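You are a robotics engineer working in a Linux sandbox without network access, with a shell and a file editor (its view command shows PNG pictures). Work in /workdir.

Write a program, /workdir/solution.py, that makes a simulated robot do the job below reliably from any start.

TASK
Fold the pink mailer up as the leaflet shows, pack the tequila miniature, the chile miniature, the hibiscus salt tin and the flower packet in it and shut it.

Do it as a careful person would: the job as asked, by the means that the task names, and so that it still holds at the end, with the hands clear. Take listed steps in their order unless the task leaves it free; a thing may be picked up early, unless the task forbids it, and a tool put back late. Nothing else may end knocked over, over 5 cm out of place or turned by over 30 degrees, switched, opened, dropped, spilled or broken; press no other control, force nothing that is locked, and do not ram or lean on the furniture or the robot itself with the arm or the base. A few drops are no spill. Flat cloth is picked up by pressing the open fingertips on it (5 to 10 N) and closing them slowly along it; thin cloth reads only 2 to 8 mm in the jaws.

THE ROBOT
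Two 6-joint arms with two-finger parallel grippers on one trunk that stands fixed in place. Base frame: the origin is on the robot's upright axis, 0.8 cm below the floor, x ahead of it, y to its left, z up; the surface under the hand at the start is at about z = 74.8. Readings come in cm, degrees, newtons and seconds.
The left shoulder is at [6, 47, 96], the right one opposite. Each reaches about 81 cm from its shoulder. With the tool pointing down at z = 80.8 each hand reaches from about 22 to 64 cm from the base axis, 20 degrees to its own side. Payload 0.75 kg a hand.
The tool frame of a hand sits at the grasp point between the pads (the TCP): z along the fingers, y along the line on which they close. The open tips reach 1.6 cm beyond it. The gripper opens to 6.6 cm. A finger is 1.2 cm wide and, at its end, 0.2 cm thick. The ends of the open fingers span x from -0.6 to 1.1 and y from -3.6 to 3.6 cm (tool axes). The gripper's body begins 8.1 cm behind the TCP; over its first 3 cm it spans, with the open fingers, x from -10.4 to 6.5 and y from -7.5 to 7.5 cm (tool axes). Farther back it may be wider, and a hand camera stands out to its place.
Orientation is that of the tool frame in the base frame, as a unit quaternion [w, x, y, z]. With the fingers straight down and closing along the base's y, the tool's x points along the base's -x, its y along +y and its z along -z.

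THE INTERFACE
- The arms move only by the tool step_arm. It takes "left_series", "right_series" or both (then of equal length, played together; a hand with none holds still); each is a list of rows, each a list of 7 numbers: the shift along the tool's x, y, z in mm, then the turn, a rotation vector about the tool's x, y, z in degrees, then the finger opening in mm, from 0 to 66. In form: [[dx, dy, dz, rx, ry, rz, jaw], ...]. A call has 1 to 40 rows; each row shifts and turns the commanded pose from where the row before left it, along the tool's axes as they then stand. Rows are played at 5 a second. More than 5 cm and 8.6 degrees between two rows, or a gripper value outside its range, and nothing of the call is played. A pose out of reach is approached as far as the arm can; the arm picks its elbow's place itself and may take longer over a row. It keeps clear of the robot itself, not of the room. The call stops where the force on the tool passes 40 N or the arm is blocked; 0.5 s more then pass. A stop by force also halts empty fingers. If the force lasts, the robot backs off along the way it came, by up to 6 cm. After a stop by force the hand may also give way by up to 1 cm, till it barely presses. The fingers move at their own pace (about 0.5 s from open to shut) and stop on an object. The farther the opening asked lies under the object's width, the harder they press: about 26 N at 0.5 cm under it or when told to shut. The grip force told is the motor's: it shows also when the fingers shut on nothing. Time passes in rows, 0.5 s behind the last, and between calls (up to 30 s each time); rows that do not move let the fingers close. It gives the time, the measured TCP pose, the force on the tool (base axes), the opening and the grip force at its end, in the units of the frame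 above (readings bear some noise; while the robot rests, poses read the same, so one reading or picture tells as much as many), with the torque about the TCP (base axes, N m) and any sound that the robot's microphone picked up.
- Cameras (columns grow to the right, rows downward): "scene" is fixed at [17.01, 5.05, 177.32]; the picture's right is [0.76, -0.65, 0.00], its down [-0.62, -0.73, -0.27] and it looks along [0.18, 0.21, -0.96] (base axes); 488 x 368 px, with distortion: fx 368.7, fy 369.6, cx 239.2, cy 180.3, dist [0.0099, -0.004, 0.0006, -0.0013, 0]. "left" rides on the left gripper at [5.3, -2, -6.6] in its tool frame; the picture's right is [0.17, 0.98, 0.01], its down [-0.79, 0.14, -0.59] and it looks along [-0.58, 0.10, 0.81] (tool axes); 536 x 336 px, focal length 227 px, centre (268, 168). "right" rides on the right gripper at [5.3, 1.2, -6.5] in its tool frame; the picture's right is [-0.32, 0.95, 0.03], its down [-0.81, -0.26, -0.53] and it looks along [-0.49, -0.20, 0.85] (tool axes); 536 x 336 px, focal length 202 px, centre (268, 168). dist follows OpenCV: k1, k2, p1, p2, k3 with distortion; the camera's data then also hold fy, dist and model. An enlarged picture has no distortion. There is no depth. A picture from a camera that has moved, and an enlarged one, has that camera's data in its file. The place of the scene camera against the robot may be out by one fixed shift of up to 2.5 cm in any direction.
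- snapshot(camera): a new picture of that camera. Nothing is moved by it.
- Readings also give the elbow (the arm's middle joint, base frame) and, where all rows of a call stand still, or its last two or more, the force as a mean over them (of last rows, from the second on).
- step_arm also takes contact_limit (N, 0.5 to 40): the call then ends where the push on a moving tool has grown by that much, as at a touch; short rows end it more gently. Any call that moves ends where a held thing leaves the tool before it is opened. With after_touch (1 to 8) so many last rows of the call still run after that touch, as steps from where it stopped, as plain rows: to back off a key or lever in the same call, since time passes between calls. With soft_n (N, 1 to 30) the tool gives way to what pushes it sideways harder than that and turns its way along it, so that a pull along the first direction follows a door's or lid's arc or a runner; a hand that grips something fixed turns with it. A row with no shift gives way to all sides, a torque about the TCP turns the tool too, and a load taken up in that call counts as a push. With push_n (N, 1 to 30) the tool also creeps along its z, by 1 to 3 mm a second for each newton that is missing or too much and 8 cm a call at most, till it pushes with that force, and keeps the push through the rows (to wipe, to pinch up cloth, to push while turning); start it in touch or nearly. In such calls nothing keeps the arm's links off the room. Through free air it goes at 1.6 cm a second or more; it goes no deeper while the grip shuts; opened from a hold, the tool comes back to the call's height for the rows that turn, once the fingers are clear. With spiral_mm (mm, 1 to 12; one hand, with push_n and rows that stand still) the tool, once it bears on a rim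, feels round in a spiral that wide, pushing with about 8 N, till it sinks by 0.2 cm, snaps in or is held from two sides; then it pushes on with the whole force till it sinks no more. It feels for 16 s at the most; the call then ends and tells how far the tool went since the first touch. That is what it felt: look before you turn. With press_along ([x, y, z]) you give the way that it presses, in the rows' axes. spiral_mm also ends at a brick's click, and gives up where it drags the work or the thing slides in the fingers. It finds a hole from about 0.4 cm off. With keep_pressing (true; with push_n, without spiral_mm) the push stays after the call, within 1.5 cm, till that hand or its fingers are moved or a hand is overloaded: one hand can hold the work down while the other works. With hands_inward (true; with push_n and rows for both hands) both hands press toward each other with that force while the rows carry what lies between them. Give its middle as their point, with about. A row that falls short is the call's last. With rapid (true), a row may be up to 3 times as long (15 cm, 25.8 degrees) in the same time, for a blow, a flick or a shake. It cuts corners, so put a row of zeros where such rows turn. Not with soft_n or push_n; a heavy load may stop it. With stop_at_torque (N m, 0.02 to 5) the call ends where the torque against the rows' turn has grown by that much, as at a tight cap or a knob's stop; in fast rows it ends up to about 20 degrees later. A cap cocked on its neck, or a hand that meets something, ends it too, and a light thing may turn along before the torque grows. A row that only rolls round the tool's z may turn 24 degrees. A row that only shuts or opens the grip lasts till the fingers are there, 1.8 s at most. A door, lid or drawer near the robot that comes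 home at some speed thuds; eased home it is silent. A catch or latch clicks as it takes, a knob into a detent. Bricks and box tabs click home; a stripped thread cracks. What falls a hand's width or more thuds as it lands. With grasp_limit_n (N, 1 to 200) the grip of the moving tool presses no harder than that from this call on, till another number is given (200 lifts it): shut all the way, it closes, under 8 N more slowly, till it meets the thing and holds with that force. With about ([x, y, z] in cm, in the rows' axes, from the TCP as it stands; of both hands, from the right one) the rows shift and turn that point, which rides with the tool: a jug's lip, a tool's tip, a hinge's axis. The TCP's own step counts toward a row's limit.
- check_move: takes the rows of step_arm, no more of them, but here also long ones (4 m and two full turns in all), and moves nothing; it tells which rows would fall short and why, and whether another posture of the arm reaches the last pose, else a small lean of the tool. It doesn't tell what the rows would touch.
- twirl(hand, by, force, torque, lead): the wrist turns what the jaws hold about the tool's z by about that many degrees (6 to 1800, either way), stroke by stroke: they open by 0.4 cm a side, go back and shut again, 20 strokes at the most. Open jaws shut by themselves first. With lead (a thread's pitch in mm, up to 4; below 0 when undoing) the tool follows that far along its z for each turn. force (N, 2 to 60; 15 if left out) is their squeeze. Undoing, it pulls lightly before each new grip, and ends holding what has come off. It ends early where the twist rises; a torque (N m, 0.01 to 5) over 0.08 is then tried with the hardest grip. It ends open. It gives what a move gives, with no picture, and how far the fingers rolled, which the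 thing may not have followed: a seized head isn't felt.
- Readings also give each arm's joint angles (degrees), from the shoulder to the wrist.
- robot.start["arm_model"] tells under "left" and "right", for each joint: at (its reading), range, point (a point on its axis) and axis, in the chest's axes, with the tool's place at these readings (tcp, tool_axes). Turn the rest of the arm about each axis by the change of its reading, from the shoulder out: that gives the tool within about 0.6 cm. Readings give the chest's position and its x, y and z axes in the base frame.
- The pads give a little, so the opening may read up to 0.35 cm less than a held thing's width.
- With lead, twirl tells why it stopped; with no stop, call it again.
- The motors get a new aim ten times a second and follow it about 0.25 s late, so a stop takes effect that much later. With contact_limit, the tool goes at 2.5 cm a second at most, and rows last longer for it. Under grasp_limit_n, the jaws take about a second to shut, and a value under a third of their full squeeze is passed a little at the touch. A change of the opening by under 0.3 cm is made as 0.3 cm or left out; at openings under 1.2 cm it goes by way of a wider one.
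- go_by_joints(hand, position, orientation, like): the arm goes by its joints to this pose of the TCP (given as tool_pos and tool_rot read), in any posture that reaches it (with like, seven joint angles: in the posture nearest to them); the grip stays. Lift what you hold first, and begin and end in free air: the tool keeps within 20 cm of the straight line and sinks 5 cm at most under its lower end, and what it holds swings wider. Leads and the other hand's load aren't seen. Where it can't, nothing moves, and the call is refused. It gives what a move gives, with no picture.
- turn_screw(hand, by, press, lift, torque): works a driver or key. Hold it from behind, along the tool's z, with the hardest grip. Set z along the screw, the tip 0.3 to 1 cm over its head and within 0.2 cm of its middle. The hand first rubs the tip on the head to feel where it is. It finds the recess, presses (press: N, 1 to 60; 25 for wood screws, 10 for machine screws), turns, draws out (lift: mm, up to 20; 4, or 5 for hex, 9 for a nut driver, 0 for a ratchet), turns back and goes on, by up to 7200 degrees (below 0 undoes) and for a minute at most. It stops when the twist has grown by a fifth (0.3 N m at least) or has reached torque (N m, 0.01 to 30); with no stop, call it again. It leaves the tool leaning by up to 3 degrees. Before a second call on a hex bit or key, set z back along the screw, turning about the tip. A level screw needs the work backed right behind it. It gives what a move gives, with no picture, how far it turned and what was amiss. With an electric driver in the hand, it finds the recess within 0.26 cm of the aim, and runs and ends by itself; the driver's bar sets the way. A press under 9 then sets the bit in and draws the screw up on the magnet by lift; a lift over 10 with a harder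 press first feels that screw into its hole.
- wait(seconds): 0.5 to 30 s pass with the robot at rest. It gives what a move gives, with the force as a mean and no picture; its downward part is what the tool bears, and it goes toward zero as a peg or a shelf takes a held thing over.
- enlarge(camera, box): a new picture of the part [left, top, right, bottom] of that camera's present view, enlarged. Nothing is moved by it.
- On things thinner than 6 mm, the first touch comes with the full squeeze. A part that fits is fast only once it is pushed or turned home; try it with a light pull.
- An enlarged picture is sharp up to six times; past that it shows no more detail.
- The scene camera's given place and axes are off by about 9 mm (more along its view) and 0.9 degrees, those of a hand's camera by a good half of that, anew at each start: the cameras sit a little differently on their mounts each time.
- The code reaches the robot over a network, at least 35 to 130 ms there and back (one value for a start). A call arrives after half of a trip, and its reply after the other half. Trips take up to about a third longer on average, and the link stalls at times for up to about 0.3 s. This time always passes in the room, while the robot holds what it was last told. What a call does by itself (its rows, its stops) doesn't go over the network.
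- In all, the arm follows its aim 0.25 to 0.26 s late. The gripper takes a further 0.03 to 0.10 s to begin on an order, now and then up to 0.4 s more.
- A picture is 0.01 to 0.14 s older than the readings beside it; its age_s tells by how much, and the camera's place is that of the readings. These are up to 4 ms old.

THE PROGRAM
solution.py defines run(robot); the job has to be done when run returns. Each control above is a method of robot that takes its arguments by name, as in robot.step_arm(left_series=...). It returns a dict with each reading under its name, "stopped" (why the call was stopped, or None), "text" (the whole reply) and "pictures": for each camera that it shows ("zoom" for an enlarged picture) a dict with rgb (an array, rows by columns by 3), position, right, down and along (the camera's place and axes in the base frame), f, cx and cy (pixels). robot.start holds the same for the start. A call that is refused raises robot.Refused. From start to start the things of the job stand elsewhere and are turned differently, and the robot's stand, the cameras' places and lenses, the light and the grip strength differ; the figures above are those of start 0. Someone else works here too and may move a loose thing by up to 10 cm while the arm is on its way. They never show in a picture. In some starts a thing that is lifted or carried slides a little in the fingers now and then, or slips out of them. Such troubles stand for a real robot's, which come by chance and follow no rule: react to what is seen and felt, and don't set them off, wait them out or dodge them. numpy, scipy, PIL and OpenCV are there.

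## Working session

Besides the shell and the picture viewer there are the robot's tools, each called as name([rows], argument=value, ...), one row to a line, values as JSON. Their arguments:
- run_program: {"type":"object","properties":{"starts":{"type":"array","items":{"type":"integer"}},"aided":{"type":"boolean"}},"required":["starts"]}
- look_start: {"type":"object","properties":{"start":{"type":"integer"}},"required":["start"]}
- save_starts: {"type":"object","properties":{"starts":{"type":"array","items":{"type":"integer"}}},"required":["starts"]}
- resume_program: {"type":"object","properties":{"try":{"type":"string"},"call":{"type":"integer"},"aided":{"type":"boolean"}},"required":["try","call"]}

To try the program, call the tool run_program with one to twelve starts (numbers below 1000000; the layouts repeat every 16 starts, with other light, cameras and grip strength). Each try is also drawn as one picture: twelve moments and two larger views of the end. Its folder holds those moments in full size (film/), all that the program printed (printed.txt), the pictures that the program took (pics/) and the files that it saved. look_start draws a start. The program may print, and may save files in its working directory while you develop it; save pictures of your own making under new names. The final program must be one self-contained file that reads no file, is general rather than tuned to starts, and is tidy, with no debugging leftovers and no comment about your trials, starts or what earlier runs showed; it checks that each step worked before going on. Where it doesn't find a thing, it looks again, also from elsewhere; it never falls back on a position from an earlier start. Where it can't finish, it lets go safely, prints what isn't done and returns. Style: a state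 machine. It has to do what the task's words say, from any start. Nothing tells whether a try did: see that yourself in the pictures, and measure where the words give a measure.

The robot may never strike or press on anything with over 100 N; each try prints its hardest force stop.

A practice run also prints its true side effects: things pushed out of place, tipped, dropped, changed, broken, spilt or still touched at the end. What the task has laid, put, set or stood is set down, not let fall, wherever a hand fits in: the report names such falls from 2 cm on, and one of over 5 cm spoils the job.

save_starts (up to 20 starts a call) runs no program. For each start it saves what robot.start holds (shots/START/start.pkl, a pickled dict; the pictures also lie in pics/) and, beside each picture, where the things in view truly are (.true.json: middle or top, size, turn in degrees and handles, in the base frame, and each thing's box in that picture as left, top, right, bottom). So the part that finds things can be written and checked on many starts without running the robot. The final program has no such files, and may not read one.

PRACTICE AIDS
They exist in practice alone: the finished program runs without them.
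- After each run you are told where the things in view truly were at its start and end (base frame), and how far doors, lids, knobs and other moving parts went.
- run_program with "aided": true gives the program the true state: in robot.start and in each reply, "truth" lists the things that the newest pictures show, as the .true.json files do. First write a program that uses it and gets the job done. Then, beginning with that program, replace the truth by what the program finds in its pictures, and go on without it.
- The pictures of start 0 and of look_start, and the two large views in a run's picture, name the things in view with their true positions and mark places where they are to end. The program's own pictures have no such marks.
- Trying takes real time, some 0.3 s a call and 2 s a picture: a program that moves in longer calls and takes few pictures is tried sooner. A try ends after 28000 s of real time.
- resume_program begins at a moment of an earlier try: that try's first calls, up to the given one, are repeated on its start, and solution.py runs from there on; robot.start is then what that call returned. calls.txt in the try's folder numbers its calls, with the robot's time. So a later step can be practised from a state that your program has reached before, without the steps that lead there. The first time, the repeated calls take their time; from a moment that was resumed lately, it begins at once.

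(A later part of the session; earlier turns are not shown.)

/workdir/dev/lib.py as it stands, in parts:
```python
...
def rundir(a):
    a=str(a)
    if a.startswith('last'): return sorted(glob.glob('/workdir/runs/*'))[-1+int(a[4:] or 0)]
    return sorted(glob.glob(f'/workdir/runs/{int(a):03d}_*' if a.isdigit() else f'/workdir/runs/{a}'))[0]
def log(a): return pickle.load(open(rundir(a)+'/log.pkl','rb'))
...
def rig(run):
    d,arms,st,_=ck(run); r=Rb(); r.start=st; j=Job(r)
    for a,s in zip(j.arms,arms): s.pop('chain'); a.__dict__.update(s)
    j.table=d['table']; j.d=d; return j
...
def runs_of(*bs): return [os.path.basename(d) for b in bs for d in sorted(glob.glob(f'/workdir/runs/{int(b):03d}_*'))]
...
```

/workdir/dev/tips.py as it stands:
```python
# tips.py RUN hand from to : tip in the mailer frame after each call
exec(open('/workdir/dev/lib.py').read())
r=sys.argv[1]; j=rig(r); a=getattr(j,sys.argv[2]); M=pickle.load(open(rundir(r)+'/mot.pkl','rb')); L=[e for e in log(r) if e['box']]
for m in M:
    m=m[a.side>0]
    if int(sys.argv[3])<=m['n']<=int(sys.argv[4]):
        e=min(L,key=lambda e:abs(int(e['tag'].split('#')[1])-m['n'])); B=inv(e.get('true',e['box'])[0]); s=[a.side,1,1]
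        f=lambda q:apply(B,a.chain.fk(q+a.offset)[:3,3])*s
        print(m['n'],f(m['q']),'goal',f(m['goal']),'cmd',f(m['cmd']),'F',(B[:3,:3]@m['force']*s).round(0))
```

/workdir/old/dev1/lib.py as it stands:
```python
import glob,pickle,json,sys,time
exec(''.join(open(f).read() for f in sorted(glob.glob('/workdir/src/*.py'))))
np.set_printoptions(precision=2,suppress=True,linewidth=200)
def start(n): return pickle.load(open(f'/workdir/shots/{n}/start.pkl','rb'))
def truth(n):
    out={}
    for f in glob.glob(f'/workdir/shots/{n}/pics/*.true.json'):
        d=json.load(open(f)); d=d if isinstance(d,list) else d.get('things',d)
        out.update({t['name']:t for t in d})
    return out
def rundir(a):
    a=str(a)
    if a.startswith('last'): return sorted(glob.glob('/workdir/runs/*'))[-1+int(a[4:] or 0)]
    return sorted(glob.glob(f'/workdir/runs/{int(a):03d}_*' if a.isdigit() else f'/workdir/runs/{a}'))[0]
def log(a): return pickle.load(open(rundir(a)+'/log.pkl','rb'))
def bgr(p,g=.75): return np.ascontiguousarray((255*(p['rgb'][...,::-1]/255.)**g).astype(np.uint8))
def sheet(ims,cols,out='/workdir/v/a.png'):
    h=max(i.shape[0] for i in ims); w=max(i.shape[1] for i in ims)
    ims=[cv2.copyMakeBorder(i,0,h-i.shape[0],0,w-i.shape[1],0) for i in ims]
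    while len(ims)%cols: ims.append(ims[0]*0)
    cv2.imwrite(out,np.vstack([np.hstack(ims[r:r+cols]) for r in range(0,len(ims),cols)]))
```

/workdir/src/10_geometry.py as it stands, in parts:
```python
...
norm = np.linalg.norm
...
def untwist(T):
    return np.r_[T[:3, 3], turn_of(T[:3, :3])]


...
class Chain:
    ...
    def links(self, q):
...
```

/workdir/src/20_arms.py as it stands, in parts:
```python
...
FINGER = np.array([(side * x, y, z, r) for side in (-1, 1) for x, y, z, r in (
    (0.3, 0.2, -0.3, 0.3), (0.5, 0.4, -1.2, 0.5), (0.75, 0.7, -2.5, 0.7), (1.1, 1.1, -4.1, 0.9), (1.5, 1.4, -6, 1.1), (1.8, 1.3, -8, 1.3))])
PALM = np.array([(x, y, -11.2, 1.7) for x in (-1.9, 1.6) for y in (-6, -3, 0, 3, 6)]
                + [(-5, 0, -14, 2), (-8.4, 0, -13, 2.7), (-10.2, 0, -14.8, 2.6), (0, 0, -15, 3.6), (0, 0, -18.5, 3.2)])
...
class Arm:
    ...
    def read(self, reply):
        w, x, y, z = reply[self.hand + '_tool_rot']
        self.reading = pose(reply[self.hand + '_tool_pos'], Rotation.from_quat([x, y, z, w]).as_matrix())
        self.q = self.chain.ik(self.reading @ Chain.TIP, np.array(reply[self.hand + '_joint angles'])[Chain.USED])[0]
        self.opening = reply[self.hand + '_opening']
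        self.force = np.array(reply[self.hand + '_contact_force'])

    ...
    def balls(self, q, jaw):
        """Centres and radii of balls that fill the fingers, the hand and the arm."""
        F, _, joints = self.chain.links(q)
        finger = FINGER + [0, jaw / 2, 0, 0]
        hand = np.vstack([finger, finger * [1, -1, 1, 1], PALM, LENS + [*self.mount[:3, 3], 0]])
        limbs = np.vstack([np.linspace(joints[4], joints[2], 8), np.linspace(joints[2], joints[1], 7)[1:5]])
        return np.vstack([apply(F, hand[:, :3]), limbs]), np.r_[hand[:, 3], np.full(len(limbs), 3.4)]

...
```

```bash
cd /workdir && cat > dev/t14.py <<'EOF'
exec(open('/workdir/dev/lib.py').read())
for r in runs_of(75)+['074_start16','074_start21','074_start8','072_start7']:
    L=[e for e in log(r) if 'true' in e and e['tag'].startswith('wings') and e['cam']=='scene']
    j=rig(r); e=L[-1]; B=e['true'][0]
    w=[a.chain.links(e['arms'][a.hand]['q']-a.offset)[2][4] for a in j.arms]
    print(r,untwist(B)[[0,1,2,5]],'wrists',w[0],w[1], 'off',j.left.offset)
EOF
python3 dev/t14.py; cat src/32_room.py; cat src/44_porter.py; grep -n "pack_spot" -r old/v*/50_job.py | head
```

```text
075_start10 [ 34.89   7.62  74.75 -89.92] wrists [13.52 16.   94.06] [13.24 -0.51 93.7 ] off [-1.46  0.03  0.02  2.39  1.75  2.3 ]
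075_start11 [ 34.95   7.29  74.79 -87.66] wrists [13.99 15.61 94.  ] [15.52 -2.34 93.88] off [ 0.22  0.09  0.06 -2.75  0.38 -3.86]
075_start12 [ 34.16   7.13  74.06 -87.53] wrists [12.06 14.95 92.89] [14.51 -2.52 92.63] off [-2.06 -0.32  0.05  3.03  1.48 -1.15]
075_start13 [ 35.51   7.52  73.46 -91.55] wrists [14.12 15.97 93.09] [15.49 -1.   92.6 ] off [-1.58  0.01  0.21  1.31  3.34  2.04]
075_start15 [ 34.59   7.29  73.93 -87.62] wrists [13.37 15.2  93.2 ] [14.04 -1.7  92.83] off [-1.19 -0.08  0.04  2.2   1.86 -3.93]
075_start16 [ 34.47   7.72  74.87 -87.69] wrists [13.97 15.9  94.78] [15.36 -1.89 94.86] off [ 0.19  0.25  0.21 -1.68  0.94  1.38]
075_start18 [ 34.72   7.1   75.14 -91.05] wrists [14.62 16.26 94.29] [15.23 -2.16 94.23] off [ 1.24  0.56 -0.8  -3.    0.25  1.9 ]
075_start4 [ 34.92   7.78  74.64 -89.51] wrists [13.66 16.03 93.59] [14.84 -1.04 93.49] off [-1.04 -0.22  0.22  0.71  4.09 -4.97]
075_start6 [ 34.71   7.17  74.92 -88.71] wrists [14.41 15.89 94.33] [14.67 -2.2  93.61] off [ 1.35  0.36 -0.39 -3.97  1.04 -1.35]
075_start9 [ 34.33   8.06  74.46 -87.36] wrists [13.31 15.92 93.98] [15.18 -1.34 94.08] off [-0.47 -0.27  0.29  2.4  -2.46  3.12]
074_start16 [ 34.51   5.97  74.88 -89.24] wrists [13.96 14.48 94.54] [14.85 -3.22 94.96] off [ 0.18  0.25  0.22 -1.68  0.94  1.37]
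074_start21 [ 34.63   5.81  74.43 -89.5 ] wrists [14.54 14.29 93.66] [14.05 -3.   93.55] off [ 1.18  0.17 -0.02 -2.05 -0.09 -1.05]
074_start8 [ 34.81   6.2   74.59 -89.02] wrists [14.45 14.48 93.87] [14.31 -2.67 93.75] off [ 0.98 -0.03  0.23 -2.91 -1.75 -2.66]
072_start7 [ 34.84   5.81  74.19 -88.66] wrists [13.96 14.36 94.11] [14.39 -3.22 94.22] off [-0.34 -0.04  0.23  0.73  1.09 -0.16]


# ---------------------------------------------------------------- the room

class Room:
    """What stands about the table: blocks, each with a turn and a low and a high corner."""

    TRUNK = ((-20, -58, 77), (17.5, 58, 83.5))
    # The back bar on the right, with its steps and bottles: (from x, how far from the table's end, top).
    BAR = ((-99, 0, 83), (49, 0, 98), (64, 0, 140), (52, 9, 135), (32, 17, 112))

    def __init__(self, turn=0, near=25, right=-21, left=58, leaflet=(0, (57, -99, 0), (199, 99, 105))):
        self.turn, self.near, self.right, self.left = turn, near, right, left
        blocks = [(0, *self.TRUNK), (turn, (-99, left, 0), (199, 199, 199)), leaflet]
        blocks += [(turn, (x, -199, 0), (199, right - back, top)) for x, back, top in self.BAR]
        self.axes = np.array([rot(Z * block[0]) for block in blocks])
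        self.low, self.high = (np.array([block[i] for block in blocks], float)[:, None] for i in (1, 2))

    def distances(self, points):
        local = points @ self.axes
        beyond = np.maximum(self.low - local, local - self.high)
        return (norm(np.maximum(beyond, 0), axis=2) + np.minimum(beyond.max(2), 0)).min(0)

    def inland(self, points):
        """How far behind the table's near edge the points lie."""
        return points @ rot(Z * self.turn)[:, 0] - self.near


def map_room(views, box):
    """The table's edges and the leaflet, from where the views show bare table."""
    grid = lattice(np.arange(6, 80, 0.5), np.arange(-36, 72, 0.5), box.place[2, 3] - CARD)
    bare = box.distances(grid.reshape(-1, 3)).min(0).reshape(grid.shape[:2]) < 1
    blank = bare.copy()
    for view in views:
        seen = sample(cv2.blur(view.tones, (3, 3)), view.pixels(grid))
        bare |= view.shows(grid) & (seen[..., 1] < 0.1) & (seen[..., 0] > -0.45)
    bare = cv2.morphologyEx(bare.astype(np.uint8), cv2.MORPH_OPEN, np.ones((4, 4)))
    labels = cv2.connectedComponents(bare, connectivity=4)[1]
    bare = labels == np.median(labels[blank])
    top = grid[bare & ~blank & (grid[..., 0] < 58)]

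    def edges(turn):
        x, y, _ = (top @ rot(Z * turn)).T
        return np.percentile(x, 0.5) - 0.4, np.percentile(y, 0.5) - 0.5, np.percentile(y, 99.5) + 0.5

    turn = min(np.arange(-10, 10.1, 0.5), key=lambda turn: vec(*edges(turn)) @ [-1, -1, 1])
    near, right, left = edges(turn)
    y = (grid @ rot(Z * turn))[..., 1]
    filled = ~bare & (grid[..., 0] > 50) & (y > right + 4) & (y < left - 4)
    filled = cv2.morphologyEx(filled.astype(np.uint8), cv2.MORPH_OPEN, np.ones((3, 25)))
    foot = np.array([grid[column.argmax(), j] for j, column in enumerate(filled.T) if column.any()])
    if len(foot) < 20:
        return Room(turn, near, right, left, (0, (75, -99, 0), (199, 99, 105)))

    def on_line(lean):
        x = foot @ rot(Z * lean)[:, 0]
        return abs(x - np.percentile(x, 15)) < 0.7

    lean = max(np.arange(-20, 20.1, 0.5), key=lambda lean: on_line(lean).sum())
    x, y, _ = (foot[on_line(lean)] @ rot(Z * lean)).T
    return Room(turn, near, right, left, (lean, (np.median(x) - 0.3, y.min() - 1, 0), (199, y.max() + 1, 105)))


# ---------------------------------------------------------------- carrying the items

PACKING_ROLL = -110    # of either wrist, over the box
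PACKING_LEANS = [(12, 0), (7, 0), (12, 6), (12, -6)]
ALL_LEANS = [(lean, cant) for lean in (12, 0, -12, 22, -22, 32, -32) for cant in (0, 8, -8)]
STEPS = vec(1.5, 1.5, 1.8, 15)    # the grid (x, y, height, turn) on which a way for an item is sought
MOVES = np.array([(x, y, 0, turn) for x, y, turn in itertools.product((-1, 0, 1), repeat=3)] + [(0, 0, 1, 0), (0, 0, -1, 0)])


def lookout(G):
    """Where a hand stops to look before it goes down to G."""
    return shifted(G, 3 * Z) @ pose((1.5, 0, -5))


class Porter(Sight):
    """Picks the items up and sets them down."""

    def arm_for(self, item):
        return self.left if item.place[1, 3] > 5 else self.right

    def leeway(self, arm, q, jaw, item):
        """How much room the arm has, the item aside; what is low and well known counts as four times as far."""
        gaps = self.gaps(arm, q, jaw)
        gaps.pop(item.name, None)
        gaps['table'] = gaps['table'][2 * len(FINGER):]
        gaps['mailer'][2 * len(FINGER):] /= 4
        return min(3, *(gap.min() * (1 if name in ('room', 'own arm', 'hand') else 4) for name, gap in gaps.items()))

    def reaches(self, arm, G, jaw, item):
        """The arm's leeway at G and on its way down to it, less if the wrist is wound the wrong way; -9 out of reach."""
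        q, room = arm.solve(lookout(G)), 3
        if q is None:
            return -9
        for T in (lookout(G), shifted(G, 5 * Z), shifted(G, 2.5 * Z), G):
            q, miss = arm.chain.ik(T, q)
            if miss > 0.05 or q[4] < 15 or q[2] < 20 or abs(q[5]) > 160:
                return -9
            room = min(room, self.leeway(arm, q, jaw, item))
        return room * (1 - abs(q[5] - PACKING_ROLL) / 600)

    def best_grasp(self, arm, item, place, leans):
        return max(((self.reaches(arm, place @ G, 6.6, item) * (1 - 0.04 * i), G) for i, lean in enumerate(leans) for G in item.grasps(*lean)),
                   key=lambda option: option[0])

    def room_to_pack(self, item, place):
        """The leeway for taking the item from there once the box stands open at its spot."""
        now, self.box = self.box, Mailer(self.pack_spot, OPEN_BOX)
        room = self.best_grasp(self.arm_for(item), item, place, PACKING_LEANS[:1])[0]
        self.box = now
        return room

    def space(self, item, place):
        """How far the item would be from everything else."""
        points = apply(place, item.outline + 0.3 * Z)
        return min(self.room.distances(points).min(), 3 * self.box.distances(points).min(),
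                   *(other.distances(points).min() for other in self.items if other.loose and other is not item))

    def take_up(self, arm, item, G):
        """Grasp the item at G in its frame; gives the grasp as it came out."""
        self.travel(arm, lookout(item.place @ G), 6.6)
        self.confirm(arm, item, 2.5)
        self.move(arm, shifted(item.place @ G, 2.6 * Z))
        self.settle(arm)
        self.confirm(arm, item, 0.9)
        self.move(arm, shifted(item.place @ G, 2.3 * Z), item.place @ G, step=0.8)
        self.grip(arm, 0, grasp_limit_n=item.squeeze)
        note('  grasp', item.name, arm.opening)
        if abs(arm.opening - item.width + 0.1) > 0.55:
            raise Trouble('the %s is not between the fingers' % item.name)
        self.confirm(arm, item, 1.5, reach=2)
        return inv(item.place) @ arm.tip

    def ferry(self, arm, item, G, end, then):
        """Rows that carry the held item to just above end, as low as the way allows, and on through more poses."""
        def room(q):
            return min(self.leeway(arm, q, item.width, item), self.space(item, arm.chain.fk(q) @ inv(G)), (q[4] - 12) / 3)

        def place(node):
            return end @ flat_pose(*(node * STEPS + [0, 0, 1, 0]))

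        def offer(cost, node, q, way):
            left = norm([*node[:2], wrap(node[3], 360 / STEPS[3])])
            cost += tolls.get(node, 0)
            heapq.heappush(queue, (cost + 1.5 * left, next(order), cost, node in tolls, node, q, way, left))

        least = min(0.1, room(arm.goal) - 0.3)
        queue, order, tolls, passed = [], itertools.count(), {}, set()
        offer(0, tuple(np.round(np.r_[(inv(end) @ item.place)[:2, 3], 0, yaw_between(end, item.place)] / STEPS)), arm.goal, [])
        while queue and len(tolls) < 9000:
            _, _, cost, paid, node, q, way, left = heapq.heappop(queue)
            if node not in tolls:
                q, miss = arm.chain.ik(place(node) @ G, q)
                spare = room(q) - 20 * miss
                tolls[node] = 6 * max(0, 2 - spare) ** 2
                if spare < least and way:
                    passed.add(node)
            if not paid:
                offer(cost, node, q, way)
            elif node not in passed:
                passed.add(node)
                if left == 0:
                    way = np.array([*way, node])
                    poses = [shifted(item.place, Z)] + [place(node) for node in (way[1:] + way[:-1]) / 2]
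                    return arm.line([T @ G for T in then], step=1.2, after=arm.line([T @ G for T in poses], step=2.2, turn=8))
                for step in MOVES:
                    near = tuple(node + step)
                    if near not in passed and near[2] in (0, 1):
                        offer(cost + norm(step) + near[2], near, q, way + [node])
        raise Trouble('there is no clear way for the ' + item.name)

    def set_down(self, arm, item, G, rows, end, jaw):
        """Carry the item by the rows, which end above end, and lower it there."""
        item.place, item.loose, self.load = None, False, arm
        self.play({arm: rows})
        self.settle(arm)
        self.move(arm, shifted(end @ G, -0.1 * Z), step=0.3)
        note('  down', arm.opening, untwist(inv(end) @ arm.tip @ inv(G)))
        if self.dropped():
            raise Trouble('the %s has slipped out' % item.name)
        item.place, self.load = end, None
        self.grip(arm, jaw, grasp_limit_n=200)

    def unload(self, arm):
        """Bring an item whose carrying was cut short down to the table, if it is still held."""
        self.load = None
        x, y, z = self.tip_of(arm)
        if arm.opening > 0.8 and not (self.box.holds(arm.aim) and z < 5 and self.box.angles['front wall'] > 45):
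            clear = shifted(arm.aim, self.box.place[:3, 0] * arm.side * max(0, 17 - x) * (z > 5))
            self.move(arm, clear, shifted(clear, (0.3 - z) * Z), step=0.6)

    def free_spot(self, arm, item, G, busy):
        """The nearest pose for the item that is off the busy points and easy to take it from."""
        points = lattice(np.arange(22, 60, 1.5), np.arange(-26, 58, 1.5), self.table).reshape(-1, 3)
        points = points[(self.room.distances(points) > 3.5) & (self.room.inland(points) > 3) & (norm(points - arm.shoulder, axis=1) < 68)]
        points = [p for p in sorted(points, key=lambda p: norm(p - item.place[:3, 3])) if norm(busy - p, axis=1).min() > 3.6]
        for margin, ease in ((3, 1.8), (2.3, 0.9), (1.6, 0.6)):
            for p in points:
                for turn in (0, 30, -30, 60, -60, 90, -90):
                    place = pose(p, rot(Z * turn) @ item.place[:3, :3])
                    if (min(item.distances(busy, place).min(), self.space(item, place)) > margin and self.reaches(arm, place @ G, 6.6, item) > 0.6
                            and self.room_to_pack(item, place) > ease):
                        return place
        raise Trouble('there is no free spot for the ' + item.name)

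    def set_aside(self, item, busy):
        arm = self.arm_for(item)
        self.park(self.other(arm))
        room, G = self.best_grasp(arm, item, item.place, ALL_LEANS)
        note('aside', item.name, untwist(item.place)[[0, 1, 5]], room)
        if room < 0.3:
            return self.rake(arm, item)
        end = self.free_spot(arm, item, G, busy)
        note('  to', untwist(end)[[0, 1, 5]])
        G = self.take_up(arm, item, G)
        self.set_down(arm, item, G, self.ferry(arm, item, G, end, [shifted(end, 0.8 * Z)]), end, 6.6)
        item.loose = True
        self.move(arm, shifted(arm.aim, 5 * Z))
        self.confirm(arm, item, 2)

    def rake(self, arm, item):
        """Draw an item that cannot be grasped into the open, with the fingertips pressed on its top."""
        presses = [pose(item.HEIGHT * Z - 0.7 * X, pointing(azimuth, elevation, roll))
                   for elevation in (80, 68, 56) for azimuth in range(0, 360, 45) for roll in (0, 180)]
        G = max(presses, key=lambda G: self.reaches(arm, item.place @ G, 2, item))
        ends = [shifted(item.place, 5 * vec(cos(a), sin(a), 0)) for a in range(0, 360, 30)]
        end = max(ends, key=lambda T: min(self.space(item, T), self.room.inland(T[:3, 3]), self.reaches(arm, T @ G, 2, item))
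                  + self.best_grasp(arm, item, T, ALL_LEANS[:3])[0])
        note('  rake', self.reaches(arm, item.place @ G, 2, item), end[:2, 3])
        if self.reaches(arm, item.place @ G, 2, item) < 0:
            raise Trouble('the %s is out of reach' % item.name)
        self.travel(arm, lookout(item.place @ G), 6.6)
        self.confirm(arm, item, 2.5)
        self.move(arm, shifted(item.place @ G, Z), jaw=2)
        self.settle(arm)
        self.move(arm, item.place @ G, step=0.3, push=-3 * Z)
        self.move(arm, end @ G, step=0.5, push=-4 * Z)
        item.place = end
        self.let_go(arm)
        self.move(arm, lookout(end @ G), jaw=6.6)
        self.confirm(arm, item, 2.5)
old/v4/50_job.py:10:        self.wall_spot, self.side_spot, self.pack_spot = (
old/v4/50_job.py:333:        self.haul(self.right, [self.pack_spot], lift=0.1)
old/v5/50_job.py:10:        self.wall_spot, self.side_spot, self.pack_spot = (
old/v5/50_job.py:365:        self.haul(self.right, [self.pack_spot], lift=0.1)
```

```bash
cd /workdir && cat > dev/t14.py <<'EOF'
exec(open('/workdir/dev/lib.py').read())
def gap(j,ql,qr,ol=0,orr=3):
    a,ra=j.left.balls(ql,ol); b,rb=j.right.balls(qr,orr); D=norm(a[:,None]-b,axis=2)-ra[:,None]-rb
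    i,k=np.unravel_index(D.argmin(),D.shape); return round(D.min(),2),int(i),int(k)
for r,ns in (('075_start12',range(219,232)),('075_start13',range(101,122)),('075_start10',range(98,115)),('075_start6',range(140,148))):
    j=rig(r); M=pickle.load(open(rundir(r)+'/mot.pkl','rb')); print(r)
    for l,m in M:
        if l['n'] in ns: print(l['n'],'true',gap(j,l['q']+j.left.offset,m['q']+j.right.offset),'read',gap(j,l['q'],m['q']),'cmd',gap(j,l['cmd'],m['cmd']))
print(2*len(FINGER),len(PALM))
EOF
python3 dev/t14.py
```

```text
075_start12
220 true (np.float64(35.38), 42, 35) read (np.float64(34.49), 41, 35) cmd (np.float64(34.1), 41, 35)
221 true (np.float64(1.29), 39, 16) read (np.float64(0.36), 39, 16) cmd (np.float64(0.59), 39, 16)
222 true (np.float64(1.25), 39, 16) read (np.float64(0.35), 39, 16) cmd (np.float64(0.41), 39, 16)
223 true (np.float64(1.28), 39, 16) read (np.float64(0.38), 39, 16) cmd (np.float64(0.47), 39, 16)
224 true (np.float64(1.28), 39, 16) read (np.float64(0.38), 39, 16) cmd (np.float64(0.62), 37, 35)
225 true (np.float64(1.27), 39, 16) read (np.float64(0.37), 39, 16) cmd (np.float64(0.45), 39, 16)
226 true (np.float64(1.24), 39, 16) read (np.float64(0.34), 39, 16) cmd (np.float64(0.44), 39, 16)
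227 true (np.float64(1.22), 39, 16) read (np.float64(0.32), 39, 16) cmd (np.float64(0.42), 39, 16)
228 true (np.float64(1.31), 39, 16) read (np.float64(0.46), 39, 16) cmd (np.float64(0.61), 39, 17)
229 true (np.float64(2.15), 33, 35) read (np.float64(0.59), 38, 36) cmd (np.float64(0.37), 38, 36)
230 true (np.float64(1.27), 33, 35) read (np.float64(0.38), 33, 35) cmd (np.float64(0.09), 33, 35)
231 true (np.float64(1.31), 33, 35) read (np.float64(0.4), 33, 35) cmd (np.float64(0.39), 38, 36)
075_start13
102 true (np.float64(30.51), 36, 12) read (np.float64(28.96), 36, 12) cmd (np.float64(28.68), 36, 12)
103 true (np.float64(2.96), 24, 14) read (np.float64(1.82), 24, 14) cmd (np.float64(0.16), 24, 17)
104 true (np.float64(2.85), 24, 14) read (np.float64(1.71), 24, 14) cmd (np.float64(1.84), 24, 14)
105 true (np.float64(2.85), 24, 14) read (np.float64(1.71), 24, 14) cmd (np.float64(1.83), 24, 14)
106 true (np.float64(2.91), 24, 15) read (np.float64(1.71), 36, 24) cmd (np.float64(0.18), 24, 17)
107 true (np.float64(2.95), 24, 15) read (np.float64(1.76), 36, 24) cmd (np.float64(1.65), 36, 24)
108 true (np.float64(2.97), 24, 15) read (np.float64(1.82), 36, 24) cmd (np.float64(1.71), 36, 24)
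109 true (np.float64(2.75), 24, 15) read (np.float64(1.63), 24, 15) cmd (np.float64(0.22), 24, 17)
110 true (np.float64(2.7), 24, 15) read (np.float64(1.58), 24, 15) cmd (np.float64(1.66), 24, 15)
111 true (np.float64(2.64), 24, 15) read (np.float64(1.52), 24, 15) cmd (np.float64(1.62), 24, 15)
112 true (np.float64(1.05), 24, 17) read (np.float64(0.1), 24, 17) cmd (np.float64(0.24), 24, 17)
113 true (np.float64(1.65), 24, 17) read (np.float64(0.59), 24, 25) cmd (np.float64(0.79), 24, 25)
114 true (np.float64(1.72), 24, 17) read (np.float64(0.67), 24, 25) cmd (np.float64(0.74), 24, 17)
115 true (np.float64(1.68), 24, 17) read (np.float64(0.63), 24, 25) cmd (np.float64(0.66), 24, 17)
116 true (np.float64(1.69), 24, 17) read (np.float64(0.63), 24, 25) cmd (np.float64(0.55), 24, 17)
117 true (np.float64(1.64), 24, 17) read (np.float64(0.56), 24, 25) cmd (np.float64(-0.36), 24, 35)
118 true (np.float64(1.63), 24, 17) read (np.float64(0.55), 24, 25) cmd (np.float64(-0.36), 24, 35)
119 true (np.float64(0.54), 24, 35) read (np.float64(-0.05), 24, 35) cmd (np.float64(-0.43), 24, 36)
120 true (np.float64(0.56), 24, 35) read (np.float64(-0.03), 24, 35) cmd (np.float64(-0.43), 24, 36)
121 true (np.float64(31.45), 35, 36) read (np.float64(31.35), 35, 36) cmd (np.float64(35.33), 35, 36)
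075_start10
100 true (np.float64(35.11), 43, 35) read (np.float64(33.63), 43, 36) cmd (np.float64(33.31), 43, 36)
101 true (np.float64(1.39), 39, 16) read (np.float64(0.58), 39, 16) cmd (np.float64(0.69), 39, 17)
102 true (np.float64(2.03), 39, 16) read (np.float64(0.8), 37, 35) cmd (np.float64(0.75), 37, 35)
103 true (np.float64(1.88), 39, 16) read (np.float64(0.69), 37, 35) cmd (np.float64(0.62), 40, 35)
104 true (np.float64(1.9), 39, 16) read (np.float64(0.65), 37, 35) cmd (np.float64(0.48), 40, 35)
105 true (np.float64(1.9), 39, 16) read (np.float64(0.62), 37, 35) cmd (np.float64(0.47), 40, 35)
106 true (np.float64(1.82), 39, 16) read (np.float64(0.58), 37, 35) cmd (np.float64(0.62), 40, 35)
107 true (np.float64(1.83), 39, 16) read (np.float64(0.54), 37, 35) cmd (np.float64(0.62), 40, 35)
108 true (np.float64(3.01), 40, 35) read (np.float64(1.5), 40, 35) cmd (np.float64(1.75), 39, 35)
109 true (np.float64(3.04), 40, 35) read (np.float64(1.53), 40, 35) cmd (np.float64(1.75), 39, 35)
110 true (np.float64(38.79), 39, 36) read (np.float64(37.93), 39, 36) cmd (np.float64(41.32), 39, 36)
111 true (np.float64(38.66), 39, 36) read (np.float64(37.8), 39, 36) cmd (np.float64(38.16), 39, 36)
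112 true (np.float64(37.88), 39, 36) read (np.float64(36.98), 39, 36) cmd (np.float64(37.06), 39, 36)
075_start6
141 true (np.float64(29.67), 36, 18) read (np.float64(29.99), 36, 18) cmd (np.float64(29.82), 36, 18)
142 true (np.float64(1.47), 24, 17) read (np.float64(1.98), 24, 17) cmd (np.float64(1.99), 24, 17)
143 true (np.float64(2.05), 24, 17) read (np.float64(2.18), 24, 35) cmd (np.float64(1.66), 24, 35)
144 true (np.float64(1.99), 24, 17) read (np.float64(2.09), 24, 35) cmd (np.float64(0.3), 24, 35)
145 true (np.float64(2.0), 24, 17) read (np.float64(2.08), 24, 35) cmd (np.float64(0.3), 24, 35)
146 true (np.float64(2.43), 24, 35) read (np.float64(2.36), 24, 35) cmd (np.float64(0.58), 24, 36)
147 true (np.float64(2.47), 24, 35) read (np.float64(2.37), 24, 35) cmd (np.float64(1.58), 24, 36)
24 15
```

```bash
cd /workdir && cat dev/scoops.py; python3 dev/scoops.py 75 | cut -c1-190; sed -n '/=== front_wall/,/=== back_wall/p' runs/075_start18/out.txt | cut -c1-150;  sed -n '/=== front_wall/,/=== back_wall/p' runs/075_start13/out.txt | cut -c1-150
```

```text
exec(open('/workdir/dev/lib.py').read())
for r in runs_of(*sys.argv[1:]):
    T=open(rundir(r)+'/out.txt').read().split('\n'); M={m[0]['n']:m for m in pickle.load(open(rundir(r)+'/mot.pkl','rb'))}; L={int(e['tag'].split('#')[1]):e for e in log(r) if 'true' in e}; st=''
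    for i,l in enumerate(T):
        if l.startswith('==='): st=l.split()[1]
        if 'raise_edge:' in l:
            n=int(l[1:l.index(']')]); B=inv(L[n]['true'][0])[:3,:3]; mv=list(L[n]['moved'])[0]; h=0 if mv=='lid' or 'left' in mv else 1
            seat=[t for t in T[:i] if 'seat' in t][-1]; up=[t for t in T[:i] if '  up' in t][-1]
            print(r[:3],r[9:],mv[:5],seat[7:],'F',(B@M[n-5][h]['force']).round(),up.split()[-1],l.split(':')[1].split('|')[0])
075 10 lid [ 0.05 -0.3 ] F [-1.  7.  6.] -0.42  LID=8 
075 10 front [-0.02 -0.15] F [ -2. -14.   7.] -0.09  FW=13 
075 10 front [-0.01 -0.14] F [ -4. -16.  10.] -0.08  FW=14 
075 10 front [-0.11 -0.15] F [ -1. -10.  11.] -0.72  FW=24 
075 10 right [ 0.12 -0.2 ] F [10. -3.  0.] -0.47  RWT=14 RIW=-1 
075 10 left  [ 0.15 -0.32] F [-6.  1. -3.] -0.71  LWT=13 LIW=4 
075 11 lid [ 0.06 -0.27] F [-0.  6.  5.] -0.39  LID=8 
075 11 front [-0.18 -0.22] F [ -3. -17.  12.] 0.08  FW=12 
075 11 front [-0.19 -0.18] F [ -4. -17.  15.] 0.09  FW=14 
075 11 right [-0.09 -0.21] F [ 8. -2. -0.] -0.61  RWT=13 RIW=-1 
075 11 left  [ 0.11 -0.24] F [-6.  0. -2.] -0.36  FW=90 LWT=16 LIW=1 
075 12 lid [ 0.01 -0.12] F [-7.  9. 16.] -0.21  LID=8 
075 12 front [-0.13 -0.2 ] F [ -5. -20.  15.] -2.07  FW=5 
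075 12 front [-0.12 -0.17] F [ -3. -12.  13.] -0.17  FW=15 
075 12 right [-0.15 -0.14] F [ 9. -2. -0.] -0.48  RWT=8 RIW=6 
075 12 left  [ 0.11 -0.15] F [-5.  1. -3.] -0.55  LWT=14 LIW=4 
075 13 lid [ 0.36 -0.08] F [-8. 10. 16.] -2.39  LID=0 
075 13 lid [ 0.27 -0.08] F [-4. 10. 16.] -2.31  LID=0 
075 13 lid [ 0.34 -0.08] F [-4.  9. 16.] -2.27  LID=0 
075 13 lid [ 0.19 -0.04] F [-5. 10. 16.] -2.47  LID=0 
075 13 lid [ 0.31 -0.06] F [-7.  9. 18.] -2.7  LID=0 
075 13 lid [ 0.32 -0.05] F [-4.  9. 13.] -2.34  LID=0 
075 13 lid [ 0.29 -0.05] F [-6. 11. 13.] -2.28  LID=0 
075 13 lid [ 0.63 -0.06] F [-5.  8. 16.] -2.22  LID=0 
075 13 lid [ 0.2  -0.03] F [-4. 10. 17.] -2.5  LID=0 
075 13 lid [ 0.22 -0.07] F [-7.  9. 17.] -2.69  LID=0 
075 13 lid [ 0.25 -0.06] F [-7. 10. 15.] -2.28  LID=0 
075 13 lid [ 0.33 -0.05] F [-6. 10. 14.] -2.27  LID=0 
075 13 lid [ 0.23 -0.31] F [-3.  9. 10.] -0.37  LID=9 
075 13 front [-0.1  -0.11] F [ -5. -17.  19.] -0.61  FW=8 
075 13 front [0.03 0.15] F [ -8. -24.  24.] -2.25  FW=5 
075 13 front [-0.08 -0.13] F [ -6. -21.  18.] -0.62  FW=16 
075 13 right [-0.03 -0.09] F [10. -2.  0.] -0.51  RWT=10 RIW=5 
075 13 left  [ 0.24 -0.28] F [-7.  0. -3.] -0.29  LWT=14 LIW=2 
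075 15 lid [ 0.19 -0.17] F [-5.  7. 14.] -0.22  LID=6 
075 15 front [-0.11 -0.21] F [ -4. -17.  10.] -0.02  FW=14 
075 15 front [-0.1  -0.21] F [ -2. -14.  15.] -0.04  FW=14 
075 15 front [-0.21 -0.19] F [ 2. -8. 11.] -0.69  FW=26 
075 15 right [ 0.01 -0.19] F [10. -5.  2.] -0.52  RWT=13 RIW=2 
075 15 left  [ 0.12 -0.17] F [-0. -2. -4.] -0.7  LWT=10 LIW=1 
075 15 left  [ 0.1  -0.18] F [-6.  1. -2.] -0.42  LWT=14 LIW=2 
075 16 lid [ 0.24 -0.28] F [ 2.  6. 11.] -0.47  LID=6 
075 16 front [-0.21 -0.23] F [ 3. -3. 12.] 0.07  FW=15 
075 16 right [-0.12 -0.24] F [ 8. -3.  1.] -0.4  LLW=1 RWT=13 RIW=2 
075 16 left  [ 0.01 -0.21] F [-1.  0. -6.] -1.02  LWT=-0 LIW=2 
075 16 left  [ 0.01 -0.23] F [-4.  1. -4.] -0.8  LWT=3 LIW=13 
075 18 lid [ 0.07 -0.28] F [-2.  6.  9.] -0.37  LID=8 
075 18 front [-0.16 -0.17] F [ -2. -12.  12.] -0.48  FW=20 
075 18 right [ 0.07 -0.27] F [ 8. -2. -1.] -0.44  RWT=15 RIW=-1 
075 18 left  [ 0.01 -0.23] F [-6. -0. -1.] -0.44  LWT=-1 LIW=19 
075 4 lid [ 0.15 -0.2 ] F [0. 6. 5.] -0.51  LID=7 
075 4 front [-0.09 -0.26] F [ -2. -12.  11.] -0.07  FW=16 
075 4 right [ 0.   -0.22] F [11. -4.  2.] -0.58  LLW=1 RWT=14 RIW=1 
075 4 left  [ 0.24 -0.17] F [-7. -0. -1.] -0.44  LWT=2 LIW=18 
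075 6 lid [ 0.32 -0.36] F [-3.  6.  6.] -0.37  LID=6 
075 6 front [-0.12 -0.21] F [ -3. -14.  12.] 0.01  FW=14 
075 6 front [-0.12 -0.2 ] F [ -1. -11.  18.] -0.02  FW=15 
075 6 right [-0.03 -0.2 ] F [ 8. -2. -1.] -0.52  RWT=13 RIW=-1 
075 6 left  [ 0.01 -0.36] F [-2. -0. -5.] -0.66  LWT=3 LIW=11 
075 9 lid [ 0.04 -0.18] F [-1.  9. 10.] -2.51  LID=0 
075 9 lid [ 0.04 -0.21] F [-5.  8. 10.] -1.07  LID=0 
075 9 lid [ 0.11 -0.18] F [-1.  8.  8.] -2.21  LID=0 
075 9 lid [ 0.33 -0.11] F [-6.  8. 18.] -2.19  LID=0 
075 9 lid [ 0.08 -0.21] F [-3.  8.  7.] -1.29  LID=1 
075 9 lid [ 0.2  -0.23] F [-3.  6. 11.] -0.59  LID=7 
075 9 front [-0.16 -0.28] F [ -7. -13.  10.] 0.0  FW=15 
075 9 right [ 0.04 -0.28] F [ 9. -3. -0.] -0.55  RWT=12 RIW=3 
075 9 left  [-0.02 -0.23] F [-7. -0. -2.] -0.37  LWT=11 LIW=6 
=== front_wall at call 178, 282s, cpu 17
[185] front_wall:  | [ 0.  -0.1  0.2]
  land [-0.48 -0.24]
  edge [-0.3  -0.27]
  edge [-0.29 -0.27]
  edge [-0.29 -0.26]
  edge [-0.28 -0.26]
  seat [-0.3 -0.3]
   >> 194 stopped in row 37 (left hand): the force on the tool passed its limit at 40 N (the readings are from after the stop); the commanded pose is 
TROUBLE front_wall stopped in row 37 (left hand): the force on the tool passed its limit at 40 N (the readings are from after the stop); the commanded
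[201] recover: FW=9 | [0.1 0.1 0.4]
[205] recover:  | [ 0. -0. -0.]
[209] front_wall:  | [ 0.  0. -0.]
  land [-0.39  0.36]
  land [-0.42  0.08]
  land [-0.42  0.07]
  edge [-0.22 -0.12]
  edge [-0.21 -0.12]
  edge [-0.2  -0.01]
  edge [-0.2  0. ]
  seat [-0.16 -0.17]
  up [1.78 3.63] -0.48
[227] raise_edge: FW=20 | [-0.   0.2  0.4]
[232] front_wall: FW=135 | [0. 0. 0.]
[239] front_wall: FW=140 LFE=-7 RFE=-7 | [ 0.1  0.5 -0. ]
=== back_wall at call 239, 360s, cpu 18
=== front_wall at call 367, 487s, cpu 17
[377] front_wall:  | [0.1 0.2 0.1]
  land [-0.33 -0.13]
  edge [-0.11 -0.11]
  seat [-0.1  -0.11]
  up [1.26 2.61] -0.61
[390] raise_edge: FW=8 | [-0.1  0.7  1.3]
  land [0.01 0.17]
  land [-0.    0.17]
  land [0.02 0.16]
  edge [0.02 0.15]
  seat [0.03 0.15]
  up [3.8  3.12] -2.25
[405] raise_edge: FW=5 | [ 0.  -0.   0.1]
  land [-0.3  -0.11]
  edge [-0.18 -0.11]
  edge [-0.17 -0.11]
  edge [-0.17 -0.1 ]
  edge [-0.17 -0.09]
  seat [-0.08 -0.13]
  up [1.76 3.37] -0.62
[421] raise_edge: FW=16 | [-0.   0.4  1. ]
   >> 423 stopped in row 22 (right hand): the force on the tool passed its limit at 40 N (the readings are from after the stop); the commanded pose is
TROUBLE front_wall stopped in row 22 (right hand): the force on the tool passed its limit at 40 N (the readings are from after the stop); the commande
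[430] recover: FW=75 | [ 0.2  0.3 -0.6]
[434] recover:  | [ 0.  0. -0.]
[438] front_wall:  | [ 0.  -0.  -0.1]
[443] front_wall: FW=130 | [ 0.1  0.1 -0.1]
[450] front_wall: FW=140 LFE=-7 RFE=-7 | [ 0.3  0.9 -1.2]
=== back_wall at call 450, 599s, cpu 18
```

```bash
cd /workdir && sed -n '/=== lift_lid/,/=== front_wall/p' runs/075_start13/out.txt | cut -c1-100 | tr '\n' ' ' | sed 's/\] raise_edge/\n/g; s/  */ /g' | cut -c1-260; echo; sed -n '/=== lift_lid/,/=== front_wall/p' runs/075_start9/out.txt | cut -c1-100 | tr '\n' ' ' | sed 's/\] raise_edge/\n/g; s/  */ /g' | cut -c1-260; grep cal runs/075_start13/out.txt | head -1
```

```text
=== lift_lid at call 133, 211s, cpu 14 [142] lift_lid: | [ 0.1 0.3 -0.1] land [0.27 0.08] land [ 0.28 -0.05] land [ 0.28 -0.06] edge [ 0.35 -0.07] seat [ 0.36 -0.08] up [5.74 9.39] -2.39 [157
: LID=0 | [-0. -0. -0.] land [0.21 0. ] land [ 0.22 -0.04] land [ 0.22 -0.05] edge [ 0.25 -0.06] seat [ 0.27 -0.08] up [5.67 9.42] -2.31 [172
: LID=0 | [ 0. 0. -0.] land [0.25 0.05] land [ 0.26 -0.02] land [ 0.27 -0.04] edge [ 0.33 -0.07] seat [ 0.34 -0.08] up [5.67 9.49] -2.27 [187
: LID=0 | [ 0. 0. -0.] land [0.12 0.03] land [ 0.12 -0.02] land [ 0.11 -0.06] edge [ 0.18 -0.03] seat [ 0.19 -0.04] up [5.87 9.41] -2.47 [202
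: LID=0 | [-0. 0. -0.] land [ 0.21 -0.04] land [ 0.21 -0.06] land [ 0.22 -0.06] edge [ 0.29 -0.05] seat [ 0.31 -0.06] up [6.13 9.37] -2.7 [217
: LID=0 | [-0. 0. 0.1] TROUBLE lift_lid the tuck flap does not come up [224] recover: | [ 0. -0. 0.] [228] recover: | [ 0. -0. -0.] [231] lift_lid: | [0. 0. 0.] land [0.24 0.09] land [ 0.24 -0.03] land [ 0.24 -0.04] edge [ 0.33 -0.06] seat [ 0.32 -0.05] up [5.
: LID=0 | [-0. 0. 0.] land [ 0.22 -0.02] land [ 0.23 -0.05] land [ 0.23 -0.06] edge [ 0.28 -0.04] seat [ 0.29 -0.05] up [5.69 9.5 ] -2.28 [261
: LID=0 | [ 0. 0. -0.] land [ 0.48 -0. ] land [ 0.53 -0.03] land [ 0.53 -0.04] edge [ 0.62 -0.05] seat [ 0.63 -0.06] up [5.67 9.57] -2.22 [276
: LID=0 | [ 0. 0. -0.] land [ 0.13 -0.01] land [ 0.14 -0.02] land [ 0.14 -0.03] edge [ 0.2 -0.03] seat [ 0.2 -0.03] up [5.9 9.4] -2.5 [291
: LID=0 | [ 0. 0. -0.] land [0.15 0.01] land [ 0.15 -0.04] land [ 0.16 -0.05] edge [ 0.22 -0.07] seat [ 0.22 -0.07] up [6.14 9.4 ] -2.69 [306
: LID=0 | [-0. 0. -0.] TROUBLE lift_lid the tuck flap does not come up [313] recover: | [-0. 0. -0.] [317] recover: | [ 0. -0. -0.] [320] lift_lid: | [ 0. -0. 0.] land [0.16 0.04] land [ 0.17 -0.04] land [ 0.17 -0.05] edge [ 0.24 -0.05] seat [ 0.25 -0.06] up [
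: LID=0 | [-0. 0. 0.] land [0.25 0.09] land [ 0.25 -0.04] land [ 0.25 -0.06] edge [ 0.33 -0.05] seat [ 0.33 -0.05] up [5.72 9.55] -2.27 [350
: LID=0 | [-0. 0. -0.1] land [ 0.16 -0.03] land [ 0.17 -0.08] land [ 0.13 -0.31] edge [ 0.22 -0.31] seat [ 0.23 -0.31] up [ 3.73 10.09] -0.37 [365
: LID=9 | [ 0. -0. 0.1] === front_wall at call 367, 487s, cpu 17 

=== lift_lid at call 156, 234s, cpu 15 [159] lift_lid: | [-0. 0. -0.] land [-0.15 0.04] land [-0.14 -0.14] edge [ 0.04 -0.18] seat [ 0.04 -0.18] up [5.51 8.91] -2.51 [173
: LID=0 | [ 0. -1.9 2. ] land [-0.16 -0.17] edge [ 0.03 -0.2 ] seat [ 0.04 -0.21] up [3.87 9.09] -1.07 [186
: LID=0 | [ 0.1 -1.7 2. ] land [-0.24 -0.14] edge [ 0.11 -0.17] seat [ 0.11 -0.18] up [5.27 9.09] -2.21 [199
: LID=0 | [ 0.2 -1.5 2.3] land [-0.3 -0.08] land [-0.29 -0.08] land [-0.29 -0.08] edge [-0.2 -0.08] edge [-0.2 -0.07] edge [ 0.32 -0.08] seat [ 0.33 -0.11] up [5.15 8.96] -2.19 [216
: LID=0 | [ 0.2 -1.4 2. ] land [-0.2 -0.13] edge [ 0.08 -0.21] seat [ 0.08 -0.21] up [4.03 8.93] -1.29 [229
: LID=1 | [ 0.4 -1.8 3.4] TROUBLE lift_lid the tuck flap does not come up [236] recover: | [ 0. -0. 0.] [240] recover: | [ 0. -0. 0.] [243] lift_lid: | [ 0. -0. 0.] land [-0.34 -0.22] edge [-0.33 -0.23] edge [ 0.2 -0.19] seat [ 0.2 -0.23] up [3.27 9.05] -0.59 
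: LID=7 | [ 0.3 -0.4 2.1] === front_wall at call 259, 355s, cpu 16 
cal [47.8  13.72 73.46  0.    0.   38.92] [3.3 1.5 2.6 2.1 2.4 1.6 3.1 2.1 2.4 1.6 2.2 1.7 1.6 0.8 2.1 0.7 1.  2.3]
```

```bash
cd /workdir && python3 dev/tips.py 075_start9 right 138 200 | awk 'NR<=14 || NR%6==0'; python3 dev/tips.py 075_start10 right 110 135 | awk 'NR%3==0';  python3 dev/tips.py 075_start13 left 142 170
```

```text
138 [ 6.99 -1.    2.07] goal [ 7. -1.  2.] cmd [ 6.93 -0.78  1.71] F [-4. -8.  4.]
139 [ 7.02 -0.9   0.68] goal [ 7.  -1.   0.5] cmd [ 6.93 -0.76  0.23] F [-3. -7.  5.]
140 [ 7.08 -0.88  0.66] goal [ 7.  -1.   0.5] cmd [ 6.65 -1.19 -0.33] F [-0.  0.  1.]
141 [ 6.96 -0.86  0.59] goal [ 7.  -1.   0.5] cmd [ 6.56 -1.31 -0.48] F [0. 1. 2.]
142 [ 6.97 -0.9   0.51] goal [ 7.  -1.   0.5] cmd [ 7.   -1.48 -0.32] F [1. 3. 1.]
143 [ 7.07 -0.66  0.46] goal [ 7.  -1.   0.1] cmd [ 6.54 -2.89 -3.88] F [-1. -1. 20.]
144 [ 7.1  -0.79  0.46] goal [ 7.03 -1.13  0.1 ] cmd [ 6.56 -3.02 -3.88] F [-1. -0. 20.]
145 [ 7.05 -0.77  0.5 ] goal [ 7.03 -1.13  0.1 ] cmd [ 6.56 -3.02 -3.88] F [-1. -1.  2.]
146 [ 7.26 -0.95  0.45] goal [ 7.03 -1.13  0.1 ] cmd [ 6.56 -3.25 -3.77] F [ 2.  4. 15.]
147 [ 7.26 -0.95  0.45] goal [ 7.03 -1.13  0.1 ] cmd [ 6.56 -3.25 -3.77] F [ 1.  5. 15.]
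148 [ 7.26 -0.95  0.45] goal [ 7.03 -1.13  0.1 ] cmd [ 6.56 -3.25 -3.77] F [ 2.  4. 16.]
149 [ 7.26 -0.96  0.45] goal [ 7.03 -1.13  0.1 ] cmd [ 6.56 -3.25 -3.77] F [ 1.  5. 14.]
153 [ 7.25 -0.96  0.45] goal [ 7.03 -1.13  0.1 ] cmd [ 6.56 -3.25 -3.77] F [ 2.  4. 15.]
160 [ 7.25 -0.96  0.45] goal [ 7.03 -1.13  0.1 ] cmd [ 6.56 -3.25 -3.77] F [ 1.  4. 16.]
164 [ 7.25 -0.96  0.45] goal [ 7.03 -1.13  0.1 ] cmd [ 6.56 -3.25 -3.77] F [ 2.  5. 15.]
170 [7.25 0.62 0.47] goal [7.04 0.54 0.1 ] cmd [ 6.49 -1.57 -3.77] F [ 1.  2. 17.]
179 [7.25 2.04 0.47] goal [7.03 1.97 0.1 ] cmd [ 6.41 -0.12 -3.77] F [-0.  2. 17.]
188 [7.24 2.02 0.47] goal [7.03 1.97 0.1 ] cmd [ 6.41 -0.12 -3.77] F [-0.  1. 17.]
194 [7.2  3.26 0.47] goal [6.99 3.21 0.1 ] cmd [ 6.29  1.15 -3.77] F [ 1.  2. 16.]
112 [ 7.   -0.84  2.32] goal [ 7.22 -0.76  2.61] cmd [ 7.2  -0.88  3.16] F [ 3.  8. -6.]
118 [ 1.75 -1.03  0.57] goal [ 2.  -1.   0.5] cmd [ 2.19 -1.06  0.18] F [ -4. -10.   5.]
121 [ 1.84 -1.08  0.49] goal [ 1.85 -1.35  0.1 ] cmd [ 1.48 -3.12 -2.98] F [-1. -2. 16.]
127 [ 1.84 -1.08  0.49] goal [ 1.85 -1.35  0.1 ] cmd [ 1.48 -3.12 -2.98] F [-1. -2. 17.]
130 [ 1.84 -1.09  0.49] goal [ 1.85 -1.35  0.1 ] cmd [ 1.48 -3.12 -2.98] F [-0. -2. 17.]
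133 [ 1.85 -0.87  0.49] goal [ 1.84 -1.14  0.1 ] cmd [ 1.47 -2.91 -2.98] F [-1. -2. 17.]
143 [-1.44 27.46  2.74] goal [-1.   28.12  2.24] cmd [-0.72 27.83  2.11] F [-2.  1.  3.]
144 [-1.44 27.39  1.2 ] goal [-1.   28.07  0.64] cmd [-0.77 27.79  0.54] F [-2. -0.  3.]
145 [-1.17 27.34  0.94] goal [-1.   28.07  0.64] cmd [-0.94 27.81  0.47] F [5. 1. 2.]
146 [-1.12 27.35  0.9 ] goal [-1.   28.07  0.64] cmd [-1.14 28.24  0.53] F [4. 0. 4.]
147 [-1.15 27.41  0.93] goal [-1.   28.07  0.64] cmd [-1.15 28.33  0.53] F [ 4. -1.  3.]
148 [-1.3  27.26  0.38] goal [-1.   28.02 -0.06] cmd [-1.24 27.89 -0.15] F [5. 0. 3.]
149 [-1.27 27.24  0.25] goal [-0.99 28.02 -0.21] cmd [-1.23 27.89 -0.3 ] F [5. 1. 7.]
150 [-1.28 27.25  0.24] goal [-0.99 28.02 -0.36] cmd [-1.23 27.89 -0.45] F [ 6.  1. 10.]
151 [-1.33 27.14  0.24] goal [-0.99 27.52 -0.36] cmd [-0.93 26.03 -0.51] F [ 9.  9. 13.]
152 [-1.33 27.13  0.22] goal [-0.99 27.52 -0.36] cmd [-0.68 26.08 -0.76] F [ 8. 10. 16.]
153 [-0.07 21.79  9.7 ] goal [-0.99 24.4   9.81] cmd [-0.49 21.87 10.16] F [ 1.  1. -5.]
154 [-1.05 28.17  3.68] goal [-0.99 29.02  3.24] cmd [-0.76 29.05  3.11] F [ 1. -1.  3.]
158 [-1.05 27.36  2.46] goal [-1.   28.11  2.15] cmd [-1.14 27.9   2.19] F [6. 2. 2.]
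159 [-1.26 27.35  1.13] goal [-1.   28.06  0.55] cmd [-1.08 27.75  0.57] F [1. 1. 3.]
160 [-1.12 27.38  0.85] goal [-1.   28.06  0.55] cmd [-1.13 27.85  0.45] F [4. 2. 4.]
161 [-0.95 27.45  0.79] goal [-1.   28.06  0.55] cmd [-1.09 27.88  0.45] F [7. 2. 2.]
162 [-0.99 27.45  0.73] goal [-1.   28.06  0.55] cmd [-1.12 28.11  0.45] F [6. 1. 3.]
163 [-1.09 27.31  0.21] goal [-1.   28.01 -0.15] cmd [-1.2  27.69 -0.24] F [5. 1. 3.]
164 [-1.12 27.29  0.16] goal [-1.   28.01 -0.3 ] cmd [-1.2  27.69 -0.39] F [7. 1. 7.]
165 [-1.12 27.29  0.15] goal [-1.   28.01 -0.45] cmd [-1.2  27.69 -0.54] F [ 7.  2. 10.]
166 [-1.18 27.21  0.14] goal [-1.   27.51 -0.45] cmd [-0.95 26.01 -0.6 ] F [10. 10. 12.]
167 [-1.19 27.18  0.13] goal [-1.   27.51 -0.45] cmd [-0.7  26.05 -0.85] F [ 4. 10. 16.]
168 [-0.1  21.84  9.65] goal [-1.   24.39  9.73] cmd [-0.51 21.82 10.06] F [ 0.  1. -5.]
169 [-1.19 28.17  3.64] goal [-1.   29.01  3.15] cmd [-0.75 29.03  3.01] F [-1. -1.  4.]
```

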